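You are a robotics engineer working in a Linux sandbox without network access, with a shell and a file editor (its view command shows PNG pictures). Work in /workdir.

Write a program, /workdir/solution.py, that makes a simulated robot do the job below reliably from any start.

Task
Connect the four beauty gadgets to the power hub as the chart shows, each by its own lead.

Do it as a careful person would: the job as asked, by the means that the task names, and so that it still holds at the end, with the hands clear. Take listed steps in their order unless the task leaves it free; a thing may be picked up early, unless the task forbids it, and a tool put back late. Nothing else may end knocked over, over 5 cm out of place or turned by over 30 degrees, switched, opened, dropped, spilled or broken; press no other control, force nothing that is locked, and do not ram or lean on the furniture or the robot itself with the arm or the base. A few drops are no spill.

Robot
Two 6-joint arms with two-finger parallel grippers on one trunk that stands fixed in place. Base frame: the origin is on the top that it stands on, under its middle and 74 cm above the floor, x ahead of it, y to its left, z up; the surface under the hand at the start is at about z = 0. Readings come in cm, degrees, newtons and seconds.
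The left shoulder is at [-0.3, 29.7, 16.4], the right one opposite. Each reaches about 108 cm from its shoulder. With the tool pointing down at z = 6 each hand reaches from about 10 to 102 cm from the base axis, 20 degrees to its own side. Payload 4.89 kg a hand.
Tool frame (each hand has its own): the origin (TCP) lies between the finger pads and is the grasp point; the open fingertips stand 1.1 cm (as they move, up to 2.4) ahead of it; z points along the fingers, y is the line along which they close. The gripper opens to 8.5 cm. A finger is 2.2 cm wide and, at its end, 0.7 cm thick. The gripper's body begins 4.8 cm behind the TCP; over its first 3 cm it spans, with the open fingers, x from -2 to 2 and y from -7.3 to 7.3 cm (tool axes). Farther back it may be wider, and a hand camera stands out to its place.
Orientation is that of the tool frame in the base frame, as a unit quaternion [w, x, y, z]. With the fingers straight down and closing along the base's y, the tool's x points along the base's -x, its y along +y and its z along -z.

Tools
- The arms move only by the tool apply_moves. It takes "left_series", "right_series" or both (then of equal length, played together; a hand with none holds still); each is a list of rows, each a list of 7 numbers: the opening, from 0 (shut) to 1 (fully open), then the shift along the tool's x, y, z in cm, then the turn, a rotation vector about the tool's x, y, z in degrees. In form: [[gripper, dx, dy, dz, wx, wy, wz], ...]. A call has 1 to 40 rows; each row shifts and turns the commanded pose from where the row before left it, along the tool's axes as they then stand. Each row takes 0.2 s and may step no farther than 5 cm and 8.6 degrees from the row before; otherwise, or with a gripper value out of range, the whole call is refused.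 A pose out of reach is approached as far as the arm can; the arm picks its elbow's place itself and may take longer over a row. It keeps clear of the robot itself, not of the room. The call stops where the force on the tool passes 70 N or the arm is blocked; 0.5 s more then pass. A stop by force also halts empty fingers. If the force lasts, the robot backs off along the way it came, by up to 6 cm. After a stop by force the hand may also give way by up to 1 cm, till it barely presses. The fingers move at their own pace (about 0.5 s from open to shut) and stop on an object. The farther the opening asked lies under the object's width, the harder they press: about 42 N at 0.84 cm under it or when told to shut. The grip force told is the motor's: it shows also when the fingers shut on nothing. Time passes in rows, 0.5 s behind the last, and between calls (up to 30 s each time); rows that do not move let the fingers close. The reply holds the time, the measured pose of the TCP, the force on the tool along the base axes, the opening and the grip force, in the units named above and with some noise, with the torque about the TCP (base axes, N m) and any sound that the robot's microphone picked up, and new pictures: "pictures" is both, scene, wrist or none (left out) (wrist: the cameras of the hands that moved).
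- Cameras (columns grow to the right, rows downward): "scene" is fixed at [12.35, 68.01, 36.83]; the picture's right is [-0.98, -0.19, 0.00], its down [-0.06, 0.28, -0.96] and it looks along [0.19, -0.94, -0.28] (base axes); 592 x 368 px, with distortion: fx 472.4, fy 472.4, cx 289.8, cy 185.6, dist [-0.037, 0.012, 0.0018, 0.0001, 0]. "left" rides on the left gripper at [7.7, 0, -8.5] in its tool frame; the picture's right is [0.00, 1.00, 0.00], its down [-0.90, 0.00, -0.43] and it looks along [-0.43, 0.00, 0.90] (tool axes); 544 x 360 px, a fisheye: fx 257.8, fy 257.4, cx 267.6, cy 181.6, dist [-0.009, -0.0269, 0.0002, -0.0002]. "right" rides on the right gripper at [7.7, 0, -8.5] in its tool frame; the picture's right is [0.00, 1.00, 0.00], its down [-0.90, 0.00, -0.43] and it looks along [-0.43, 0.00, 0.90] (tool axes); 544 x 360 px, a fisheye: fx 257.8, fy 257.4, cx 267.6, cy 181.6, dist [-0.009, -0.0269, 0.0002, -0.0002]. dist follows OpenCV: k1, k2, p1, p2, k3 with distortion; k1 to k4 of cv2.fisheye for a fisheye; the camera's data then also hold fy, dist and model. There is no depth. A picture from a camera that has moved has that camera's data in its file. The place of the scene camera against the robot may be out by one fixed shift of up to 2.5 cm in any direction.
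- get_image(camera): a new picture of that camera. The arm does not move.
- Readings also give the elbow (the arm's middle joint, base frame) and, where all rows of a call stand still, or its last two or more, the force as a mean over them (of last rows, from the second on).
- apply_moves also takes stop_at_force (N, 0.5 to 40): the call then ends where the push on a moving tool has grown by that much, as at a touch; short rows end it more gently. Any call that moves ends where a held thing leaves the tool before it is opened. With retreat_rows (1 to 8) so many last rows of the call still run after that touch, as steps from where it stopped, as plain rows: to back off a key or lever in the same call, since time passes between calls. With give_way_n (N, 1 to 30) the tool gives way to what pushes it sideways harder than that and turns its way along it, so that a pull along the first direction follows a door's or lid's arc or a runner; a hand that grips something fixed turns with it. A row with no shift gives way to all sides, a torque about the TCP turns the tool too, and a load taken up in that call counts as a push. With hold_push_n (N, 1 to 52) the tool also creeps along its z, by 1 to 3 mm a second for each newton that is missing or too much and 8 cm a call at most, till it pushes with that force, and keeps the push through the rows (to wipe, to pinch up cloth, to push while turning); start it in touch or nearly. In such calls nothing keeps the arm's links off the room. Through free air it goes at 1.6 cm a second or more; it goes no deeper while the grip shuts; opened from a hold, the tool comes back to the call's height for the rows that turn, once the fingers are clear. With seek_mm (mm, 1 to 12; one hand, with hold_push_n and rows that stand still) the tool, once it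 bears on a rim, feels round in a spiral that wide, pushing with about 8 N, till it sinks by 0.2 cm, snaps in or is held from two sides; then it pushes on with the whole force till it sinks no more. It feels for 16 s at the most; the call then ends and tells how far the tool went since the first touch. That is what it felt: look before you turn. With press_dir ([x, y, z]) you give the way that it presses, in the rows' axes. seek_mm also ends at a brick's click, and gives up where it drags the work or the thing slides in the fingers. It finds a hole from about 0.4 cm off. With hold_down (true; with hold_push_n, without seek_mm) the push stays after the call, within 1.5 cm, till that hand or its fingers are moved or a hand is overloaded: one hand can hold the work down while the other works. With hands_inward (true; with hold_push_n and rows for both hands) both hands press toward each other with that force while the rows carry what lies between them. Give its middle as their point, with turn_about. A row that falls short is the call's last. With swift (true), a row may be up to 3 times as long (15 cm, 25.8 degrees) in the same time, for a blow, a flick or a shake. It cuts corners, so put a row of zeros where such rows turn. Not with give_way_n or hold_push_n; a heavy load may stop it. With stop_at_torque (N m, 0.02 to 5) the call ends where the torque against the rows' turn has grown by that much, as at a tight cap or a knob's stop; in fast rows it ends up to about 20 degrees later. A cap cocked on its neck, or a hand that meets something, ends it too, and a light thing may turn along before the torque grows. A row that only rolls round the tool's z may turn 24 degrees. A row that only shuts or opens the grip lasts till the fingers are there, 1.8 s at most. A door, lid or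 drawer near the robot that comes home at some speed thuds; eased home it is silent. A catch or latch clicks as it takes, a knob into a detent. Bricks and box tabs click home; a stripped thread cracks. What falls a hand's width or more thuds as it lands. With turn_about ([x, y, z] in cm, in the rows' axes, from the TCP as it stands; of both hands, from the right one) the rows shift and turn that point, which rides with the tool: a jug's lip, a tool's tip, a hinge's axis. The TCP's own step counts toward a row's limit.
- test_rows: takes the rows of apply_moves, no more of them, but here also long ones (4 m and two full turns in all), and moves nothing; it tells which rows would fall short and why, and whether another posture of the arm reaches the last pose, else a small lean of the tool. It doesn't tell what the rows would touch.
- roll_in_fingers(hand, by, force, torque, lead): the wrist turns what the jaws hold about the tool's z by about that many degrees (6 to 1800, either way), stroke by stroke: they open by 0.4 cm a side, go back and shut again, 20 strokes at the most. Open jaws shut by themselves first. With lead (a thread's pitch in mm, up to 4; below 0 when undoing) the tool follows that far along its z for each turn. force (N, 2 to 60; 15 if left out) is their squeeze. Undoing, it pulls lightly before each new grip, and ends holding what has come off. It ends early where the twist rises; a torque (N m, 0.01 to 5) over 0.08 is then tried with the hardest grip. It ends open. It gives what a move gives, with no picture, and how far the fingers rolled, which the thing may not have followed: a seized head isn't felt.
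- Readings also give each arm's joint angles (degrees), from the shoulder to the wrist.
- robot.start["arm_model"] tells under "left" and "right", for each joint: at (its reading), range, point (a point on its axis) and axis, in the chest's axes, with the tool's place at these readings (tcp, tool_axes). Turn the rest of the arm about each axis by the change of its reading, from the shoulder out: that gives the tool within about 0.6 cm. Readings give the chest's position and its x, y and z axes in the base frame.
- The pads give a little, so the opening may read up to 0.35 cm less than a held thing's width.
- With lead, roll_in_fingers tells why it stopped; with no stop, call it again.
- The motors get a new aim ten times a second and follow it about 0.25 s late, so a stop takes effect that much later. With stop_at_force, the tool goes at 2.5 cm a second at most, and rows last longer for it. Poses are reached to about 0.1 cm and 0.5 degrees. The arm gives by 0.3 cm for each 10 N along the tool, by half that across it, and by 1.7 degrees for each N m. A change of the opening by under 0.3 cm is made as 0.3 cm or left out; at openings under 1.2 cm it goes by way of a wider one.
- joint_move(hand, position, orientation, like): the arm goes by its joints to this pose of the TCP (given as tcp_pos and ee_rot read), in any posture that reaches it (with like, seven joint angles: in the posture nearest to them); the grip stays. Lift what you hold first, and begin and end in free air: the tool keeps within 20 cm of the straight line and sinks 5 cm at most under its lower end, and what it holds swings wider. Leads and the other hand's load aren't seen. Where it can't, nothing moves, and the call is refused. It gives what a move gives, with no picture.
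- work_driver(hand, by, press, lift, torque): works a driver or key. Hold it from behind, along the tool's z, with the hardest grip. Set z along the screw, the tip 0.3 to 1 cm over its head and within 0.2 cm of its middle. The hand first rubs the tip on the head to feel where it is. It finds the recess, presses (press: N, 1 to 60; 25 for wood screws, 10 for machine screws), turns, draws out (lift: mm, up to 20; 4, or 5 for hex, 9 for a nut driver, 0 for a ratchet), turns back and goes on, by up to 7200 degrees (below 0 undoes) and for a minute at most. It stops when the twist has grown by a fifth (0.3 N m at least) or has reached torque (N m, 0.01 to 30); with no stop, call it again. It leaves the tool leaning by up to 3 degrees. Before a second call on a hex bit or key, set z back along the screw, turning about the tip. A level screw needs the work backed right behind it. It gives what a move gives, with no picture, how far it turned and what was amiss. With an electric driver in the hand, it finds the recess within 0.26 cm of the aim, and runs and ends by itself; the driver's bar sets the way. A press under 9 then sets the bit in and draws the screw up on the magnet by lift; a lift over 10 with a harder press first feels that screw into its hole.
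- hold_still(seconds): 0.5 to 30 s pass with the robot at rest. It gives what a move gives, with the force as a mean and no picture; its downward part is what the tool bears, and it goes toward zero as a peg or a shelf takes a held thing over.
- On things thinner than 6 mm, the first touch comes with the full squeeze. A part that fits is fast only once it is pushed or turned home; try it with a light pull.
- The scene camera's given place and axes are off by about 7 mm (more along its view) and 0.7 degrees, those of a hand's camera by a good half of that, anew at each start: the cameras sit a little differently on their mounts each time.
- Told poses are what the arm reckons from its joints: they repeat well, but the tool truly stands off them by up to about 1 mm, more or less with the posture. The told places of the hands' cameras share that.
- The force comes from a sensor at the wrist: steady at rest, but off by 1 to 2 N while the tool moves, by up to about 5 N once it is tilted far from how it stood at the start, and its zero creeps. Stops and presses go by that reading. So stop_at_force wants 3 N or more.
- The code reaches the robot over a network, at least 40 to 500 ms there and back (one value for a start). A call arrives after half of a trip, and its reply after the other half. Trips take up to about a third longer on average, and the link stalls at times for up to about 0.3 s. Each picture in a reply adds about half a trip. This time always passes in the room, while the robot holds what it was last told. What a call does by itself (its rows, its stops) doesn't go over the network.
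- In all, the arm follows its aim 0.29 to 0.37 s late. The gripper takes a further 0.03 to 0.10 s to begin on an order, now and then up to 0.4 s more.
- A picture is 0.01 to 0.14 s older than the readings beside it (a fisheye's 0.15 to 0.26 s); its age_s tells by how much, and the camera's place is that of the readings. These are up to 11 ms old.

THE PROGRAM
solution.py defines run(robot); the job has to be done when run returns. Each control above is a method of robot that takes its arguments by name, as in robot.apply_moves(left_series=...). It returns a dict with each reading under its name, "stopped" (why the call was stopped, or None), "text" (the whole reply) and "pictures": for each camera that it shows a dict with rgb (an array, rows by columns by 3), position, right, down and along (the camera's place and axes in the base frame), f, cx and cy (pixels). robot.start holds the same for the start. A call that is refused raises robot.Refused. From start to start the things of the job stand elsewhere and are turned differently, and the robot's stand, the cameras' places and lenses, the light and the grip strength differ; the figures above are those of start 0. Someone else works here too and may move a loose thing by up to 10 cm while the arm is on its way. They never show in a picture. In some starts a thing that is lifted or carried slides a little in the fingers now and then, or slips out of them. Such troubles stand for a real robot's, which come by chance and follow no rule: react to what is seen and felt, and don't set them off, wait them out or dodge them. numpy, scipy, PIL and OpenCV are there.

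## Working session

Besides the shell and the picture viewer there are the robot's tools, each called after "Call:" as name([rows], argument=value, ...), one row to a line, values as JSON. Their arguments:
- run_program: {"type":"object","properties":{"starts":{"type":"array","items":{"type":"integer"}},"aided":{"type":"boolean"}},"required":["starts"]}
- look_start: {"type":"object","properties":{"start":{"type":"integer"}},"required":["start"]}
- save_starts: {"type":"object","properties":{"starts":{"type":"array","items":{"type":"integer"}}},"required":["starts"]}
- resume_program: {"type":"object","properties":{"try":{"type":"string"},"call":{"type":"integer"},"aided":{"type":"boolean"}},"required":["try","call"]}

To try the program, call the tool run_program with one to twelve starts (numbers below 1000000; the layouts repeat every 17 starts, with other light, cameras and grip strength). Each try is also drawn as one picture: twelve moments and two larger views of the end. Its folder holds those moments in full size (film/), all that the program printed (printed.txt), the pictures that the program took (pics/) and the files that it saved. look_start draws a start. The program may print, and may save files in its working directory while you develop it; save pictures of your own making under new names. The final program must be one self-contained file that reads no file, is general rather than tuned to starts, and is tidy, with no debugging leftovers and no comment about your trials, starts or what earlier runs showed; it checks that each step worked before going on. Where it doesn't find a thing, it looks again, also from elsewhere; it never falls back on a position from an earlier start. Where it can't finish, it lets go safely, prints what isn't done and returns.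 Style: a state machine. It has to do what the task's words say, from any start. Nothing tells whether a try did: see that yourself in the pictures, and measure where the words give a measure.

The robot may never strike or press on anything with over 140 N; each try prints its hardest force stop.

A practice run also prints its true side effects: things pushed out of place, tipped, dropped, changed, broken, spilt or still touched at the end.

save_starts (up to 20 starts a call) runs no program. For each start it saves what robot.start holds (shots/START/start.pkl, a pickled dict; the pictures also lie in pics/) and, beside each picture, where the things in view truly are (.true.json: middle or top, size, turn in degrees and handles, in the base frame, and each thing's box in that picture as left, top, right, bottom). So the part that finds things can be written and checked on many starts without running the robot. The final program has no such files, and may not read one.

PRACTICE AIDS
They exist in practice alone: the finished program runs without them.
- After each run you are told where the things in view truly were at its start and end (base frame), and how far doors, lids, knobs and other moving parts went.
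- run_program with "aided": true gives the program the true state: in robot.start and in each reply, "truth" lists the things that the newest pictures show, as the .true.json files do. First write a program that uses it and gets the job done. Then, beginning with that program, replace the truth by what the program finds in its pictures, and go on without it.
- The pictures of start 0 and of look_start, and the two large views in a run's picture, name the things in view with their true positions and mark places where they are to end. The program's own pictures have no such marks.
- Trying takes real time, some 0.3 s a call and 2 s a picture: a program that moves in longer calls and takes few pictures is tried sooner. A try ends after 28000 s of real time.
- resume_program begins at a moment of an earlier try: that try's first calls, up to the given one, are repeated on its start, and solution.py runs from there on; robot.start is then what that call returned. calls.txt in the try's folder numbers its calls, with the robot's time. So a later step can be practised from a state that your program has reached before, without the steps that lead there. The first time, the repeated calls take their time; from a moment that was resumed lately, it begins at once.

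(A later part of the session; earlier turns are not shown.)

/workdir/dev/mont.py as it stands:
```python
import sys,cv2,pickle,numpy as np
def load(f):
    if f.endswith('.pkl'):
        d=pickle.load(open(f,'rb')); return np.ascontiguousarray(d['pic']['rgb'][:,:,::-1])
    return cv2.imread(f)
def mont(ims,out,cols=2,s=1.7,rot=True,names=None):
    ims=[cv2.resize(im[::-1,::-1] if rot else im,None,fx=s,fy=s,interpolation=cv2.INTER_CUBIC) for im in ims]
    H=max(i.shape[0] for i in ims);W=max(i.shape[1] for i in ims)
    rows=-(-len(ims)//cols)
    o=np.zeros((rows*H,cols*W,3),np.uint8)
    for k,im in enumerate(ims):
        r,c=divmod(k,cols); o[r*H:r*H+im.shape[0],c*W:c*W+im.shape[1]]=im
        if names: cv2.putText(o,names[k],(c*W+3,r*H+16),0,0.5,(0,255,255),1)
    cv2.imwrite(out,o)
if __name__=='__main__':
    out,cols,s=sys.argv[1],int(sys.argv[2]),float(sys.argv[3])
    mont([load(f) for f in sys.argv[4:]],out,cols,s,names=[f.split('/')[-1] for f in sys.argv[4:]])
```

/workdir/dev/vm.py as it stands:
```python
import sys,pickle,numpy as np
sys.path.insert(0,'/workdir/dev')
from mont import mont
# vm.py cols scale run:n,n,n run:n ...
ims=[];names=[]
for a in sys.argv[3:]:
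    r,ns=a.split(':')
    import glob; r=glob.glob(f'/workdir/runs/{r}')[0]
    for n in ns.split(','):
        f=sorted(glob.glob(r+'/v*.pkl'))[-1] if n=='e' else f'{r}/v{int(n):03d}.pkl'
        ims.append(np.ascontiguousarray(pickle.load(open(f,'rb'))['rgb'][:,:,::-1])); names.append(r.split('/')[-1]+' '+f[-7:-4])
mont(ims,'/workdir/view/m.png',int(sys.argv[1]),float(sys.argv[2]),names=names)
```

View /workdir/view/m.png

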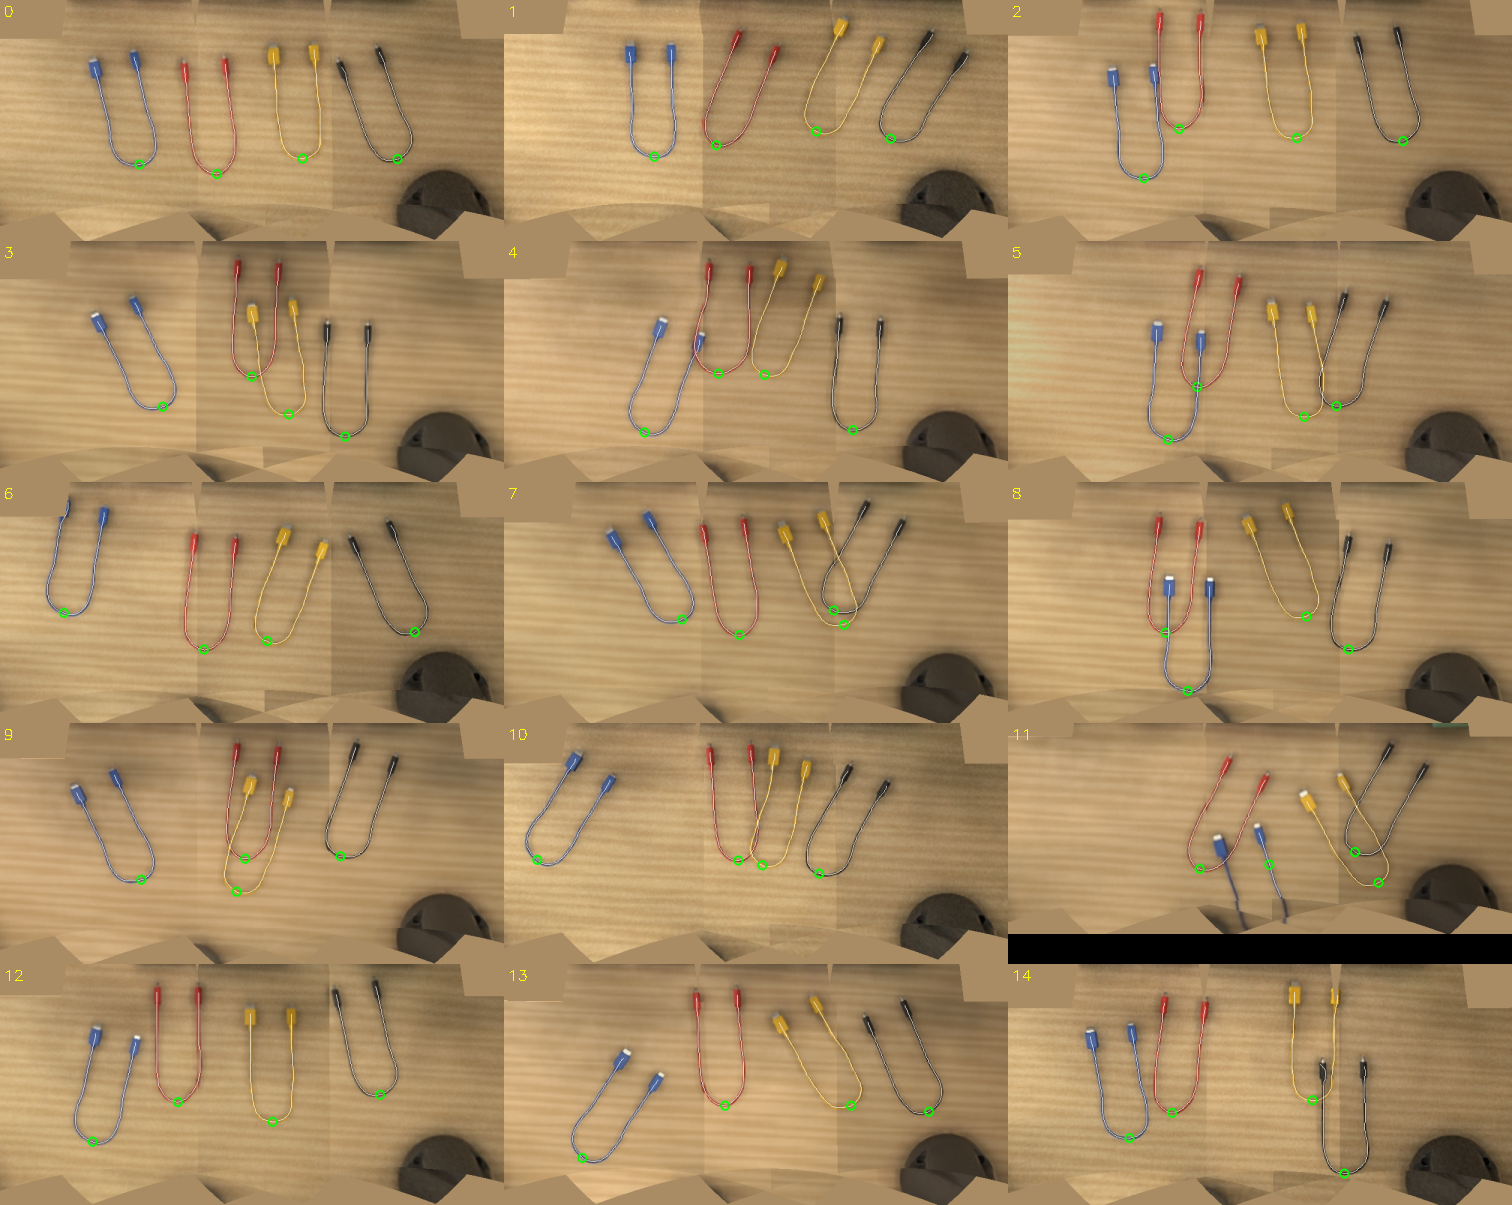

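```bash
cd /workdir && grep -h "push\|==" runs/010_start0/printed.txt runs/011_start{1,3,5,6}/printed.txt | cut -c1-230 | head -90; cat runs/012_start5/log.txt | head -20
```

```text
[9] == chose the yellow lead in port 4 of the power hub [33.96, -13.69, 0.5]
[12]    push 0.23 [-6.21, 0.08, -2.15] [-0.05, -0.14] 
[12]    push 0.39 [-15.03, 2.57, -1.42] [-0.06, -0.16] 
[12]    push 0.43 [-23.62, 2.49, 1.84] [-0.05, -0.14] 
[12]    push 0.71 [-27.69, 3.06, 2.8] [-0.02, -0.15] 
[12]    push 0.91 [-35.42, 2.4, 2.39] [0.03, -0.14] heard: snap
[15] == chose the yellow lead in the brush washer [34.49, -20.5, 0.45]
[18]    push 0.06 [-7.14, 2.0, 2.86] [-0.04, 0.06] 
[18]    push 0.17 [-14.77, 2.49, 4.26] [-0.05, 0.05] 
[18]    push 0.09 [-6.01, 0.7, 0.54] [-0.06, 0.06] 
[18]    push 0.18 [-13.76, 2.49, 0.4] [-0.02, 0.09] 
[18]    push 0.07 [-6.19, 0.29, 0.33] [-0.02, -0.16] 
[18]    push 0.08 [-18.35, 1.64, 1.95] [-0.02, -0.16] 
[18]    push 0.08 [-6.13, 0.26, -0.11] [0.07, -0.05] 
[18]    push 0.33 [-12.26, 0.37, 0.64] [0.05, -0.04] 
[18]    push 0.67 [-16.59, 0.06, 0.93] [0.04, -0.02] heard: snap
[21] == chose the blue lead in port 2 of the power hub [31.75, 16.25, 0.5]
[24]    push 0.28 [-3.98, 0.32, 2.58] [0.01, 0.1] 
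[24]    push 0.57 [-9.22, 1.55, 3.53] [0.0, 0.13] 
[24]    push 0.87 [-13.5, -0.18, 2.32] [-0.02, 0.11] heard: snap
[27] == chose the blue lead in the wax warmer [33.71, 9.04, 0.45]
[32] == chose the red lead in port 1 of the power hub [32.24, -5.59, 0.6]
[35]    push 0.13 [-7.28, 0.47, 1.0] [-0.04, -0.03] 
[35]    push 0.58 [-8.1, 2.79, 3.23] [0.03, 0.06] 
[35]    push 0.97 [-8.86, 2.2, 4.29] [0.02, 0.08] heard: snap
[38] == chose the red lead in the lit mirror [31.67, 1.83, 0.6]
[41]    push 0.04 [-10.31, 1.2, 2.38] [-0.04, -0.02] 
[41]    push 0.39 [-14.71, 0.37, 3.65] [0.0, -0.01] 
[41]    push 0.48 [-22.17, 1.67, 3.2] [-0.0, -0.03] 
[41]    push 0.9 [-24.57, -0.3, 3.3] [0.02, -0.0] heard: snap
[44] == chose the black lead in port 3 of the power hub [31.75, -24.77, 0.6]
[47]    push 0.11 [-7.77, -0.18, 0.04] [0.0, -0.0] 
[47]    push 0.11 [-19.76, 1.38, 2.52] [0.01, 0.01] 
[47]    push 0.15 [-6.32, 0.07, 0.06] [-0.02, 0.12] 
[47]    push 0.35 [-12.76, 1.81, -0.13] [0.02, 0.09] 
[47]    push 0.75 [-18.32, 2.36, 1.8] [0.04, 0.07] 
[47]    push 0.91 [-22.35, -0.63, 1.06] [0.04, 0.06] heard: snap
[50] == chose the black lead in the nail drill [34.4, -32.55, 0.6]
[53]    push 0.25 [-5.37, 0.55, 0.4] [-0.0, -0.0] 
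[53]    push 0.6 [-8.52, 1.06, 1.76] [0.01, 0.03] 
[53]    push 0.89 [-12.84, 0.67, 1.97] [0.05, 0.03] 
[53]    push 1.17 [-18.72, -0.47, 2.85] [0.03, 0.03] heard: snap
[56] == chose the blue lead in the wax warmer [30.68, 9.26, 0.45]
[59]    push -0.04 [-10.21, -0.26, 0.57] [-0.05, -0.03] 
[59]    push 0.07 [-19.21, 1.92, 1.77] [-0.04, -0.01] 
[59]    push 0.05 [-8.11, 2.39, 0.64] [-0.06, 0.09] 
[59]    push 0.06 [-21.18, 2.0, 2.41] [-0.06, 0.09] 
[59]    push 0.06 [-6.64, 0.15, 0.2] [-0.02, -0.18] 
[59]    push 0.07 [-20.78, 2.22, 2.21] [-0.02, -0.18] 
[59]    push 0.06 [-6.96, 1.01, 0.43] [0.13, -0.07] 
[59]    push 0.07 [-21.31, 1.59, 2.02] [0.12, -0.07] 
[59]    push 0.05 [-8.23, 3.02, 0.39] [-0.18, -0.04] 
[59]    push 0.05 [-20.89, 2.26, 2.01] [-0.18, -0.05] 
[59]    push 0.2 [-5.38, 1.27, -0.67] [-0.03, 0.33] 
[59]    push 0.59 [-8.43, 1.77, -0.37] [0.03, 0.35] heard: snap
[9] == the red lead in port 1 of the power hub try 1
[12]   push 0 0.18/6 0.51/8 0.94/9! 1.07/17! [0.02, 0.05] [2.32, 3.42]
[15] == the red lead in the lit mirror try 1
[18]   push 0 0.18/6 0.45/10 0.65/17 1.09/16! 1.12/26! [0.02, 0.01] [-0.49, 5.79]
[21] == the black lead in port 3 of the power hub try 1
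[24]   push 0 0.30/3 0.54/7 0.85/10 1.17/11! 1.17/20! [-0.0, 0.07] [0.46, 3.53]
[27] == the black lead in the nail drill try 1
[30]   push 0 0.24/3 0.38/10 0.68/15 1.07/17! 1.20/23! [0.02, -0.02] [-0.69, 1.84]
[33] == the yellow lead in port 4 of the power hub try 1
[36]   push 0 0.11/6 0.33/10 0.72/13! 0.84/21! [0.01, 0.02] [1.67, 2.35]
[39] == the yellow lead in the brush washer try 1
[42]   push 0 0.11/6 0.37/8 0.70/11! 0.69/19! [0.02, 0.02] [3.41, 0.95]
[9] == the red lead in the lit mirror try 1
[12]   push 0 0.20/6 0.40/11 0.60/15 1.04/16! 1.25/22! [-0.02, -0.08] [0.87, 2.1]
[15] == the red lead in port 1 of the power hub try 1
[18]   push 0 0.28/4 0.57/7 0.99/7! 1.12/13! [0.03, -0.02] [0.71, 1.6]
[21] == the yellow lead in port 4 of the power hub try 1
[24]   push 0 0.24/4 0.43/9 0.84/10 1.01/15! 1.01/26! [0.01, 0.03] [0.4, 3.79]
[27] == the yellow lead in the brush washer try 1
[30]   push 0 0.06/8 0.20/13 0.64/15! 0.72/21! [-0.04, 0.04] [3.22, 1.57]
[33] == the blue lead in the wax warmer try 1
[46] == the blue lead in port 2 of the power hub try 1
[49]   push 0 0.18/5 0.38/11 0.68/15 0.91/19 1.57/14! 1.70/20! [0.42, 0.01] [5.79, 1.38]
[52] == the blue lead in the wax warmer try 2
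[55]   push 0 0.06/10 0.51/10 0.81/11! 0.82/22! [-0.04, 0.11] [2.49, 2.41]
[58] == the black lead in port 3 of the power hub try 1
[61]   push 0 0.17/7 0.44/11 0.58/17 1.01/17! 1.30/21! [-0.06, 0.05] [1.71, 3.99]
[64] == the black lead in the nail drill try 1
[69] == the black lead in the nail drill try 2
[83] == the yellow lead in the brush washer try 2
[95] == the blue lead in port 2 of the power hub try 2
[99] == the yellow lead in the brush washer try 3
[102]   push 0 0.15/6 0.58/5 0.81/8 1.01/13 1.19/19 1.49/20! 1.57/27! [-0.71, -0.03] [-3.28, 1.62]
[105] == the blue lead in port 2 of the power hub try 3
[109] == the red lead in the lit mirror try 2
[3] calibrate 0.11 [0.51, 0.09, -0.96, 0.02, 0.04, 0.07]
[6] power hub ([42.31, -8.51, 2.96], 0.1, 1.98)
[6] lit mirror ([42.36, 15.8, 2.96], 0.1, 1.89)
[6] nail drill ([42.36, 5.22, 2.96], -0.7, 1.95)
[6] wax warmer ([42.31, -22.36, 2.96], -0.2, 1.88)
[6] brush washer ([42.32, -33.02, 2.96], -0.0, 1.96)
```

```bash
cd /workdir && grep -h "push" runs/011_start{5,6}/printed.txt | cut -c1-230 | head -60; tail -5 runs/011_start6/printed.txt | cut -c1-300; python3 dev/vm.py 3 0.9 010_start0:e 011_start6:e 011_start1:e 011_start3:e 011_start5:e 010_start0:54
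```

```text
[12]   push 0 0.20/7 0.43/11 0.76/12 0.99/18! 1.03/29! [0.01, -0.0] [-0.06, 4.89]
[18]   push 0 0.17/8 0.47/13 0.63/19 1.06/18! 1.13/26! [-0.02, 0.02] [0.6, 2.97]
[24]   push 0 0.30/4 0.51/9 0.88/11 1.10/15! 1.13/25! [-0.05, 0.03] [-0.41, 1.56]
[30]   push 0 0.24/6 0.54/10 0.62/17 1.06/17! 1.16/25! [0.01, -0.17] [0.27, 1.41]
[41]   push 0 0.13/7 0.32/12 0.73/14! 0.75/21! [-0.02, 0.04] [2.27, 0.98]
[64]   push 0 0.22/6 0.45/13 0.79/16! 0.91/22! [-0.01, 0.06] [1.31, 2.56]
[74]   push 0 0.12/9 0.34/14 0.74/17! 0.75/25! [-0.01, 0.02] [-0.36, 2.41]
[12]   push 0 0.25/5 0.50/9 0.65/17 0.81/23 1.12/24 1.51/26 1.50/36 1.51/47 1.51/56 [-0.05, -0.01] [1.1, 5.65]
[19]   push 0 0.35/3 0.55/9 0.77/12 1.15/13! 1.28/22! [0.0, -0.03] [-0.76, 3.18]
[25]   push 0 0.21/4 0.59/7 0.96/6 1.29/8 1.49/15 1.63/21 1.84/25 2.20/27 2.40/34 2.39/45 2.40/55 [0.14, -0.04] [-2.17, 5.11]
[32]   push 0 0.18/4 0.53/7 0.74/11 1.04/15! 1.06/24! [-0.06, 0.05] [0.54, 2.54]
[38]   push 0 0.16/6 0.39/9 0.74/11! 0.75/20! [0.02, 0.01] [1.58, 1.79]
[61]   push 0 0.28/5 0.47/10 0.63/17 1.10/17! 1.24/22! [0.21, -0.02] [2.81, 1.89]
[67]   push 0 0.25/6 0.49/9 0.94/9 1.30/13! 1.33/21! [0.1, 0.03] [-0.96, 3.77]
[204]   push 0 0.07/9 0.32/15 0.67/15! 0.68/24! [0.0, 0.04] [1.86, 2.22]
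Not done: the blue lead in the wax warmer
Not done: the black lead in port 3 of the power hub
Not done: the black lead in the nail drill
Not done: the yellow lead in port 4 of the power hub
Not done: the yellow lead in the brush washer
```

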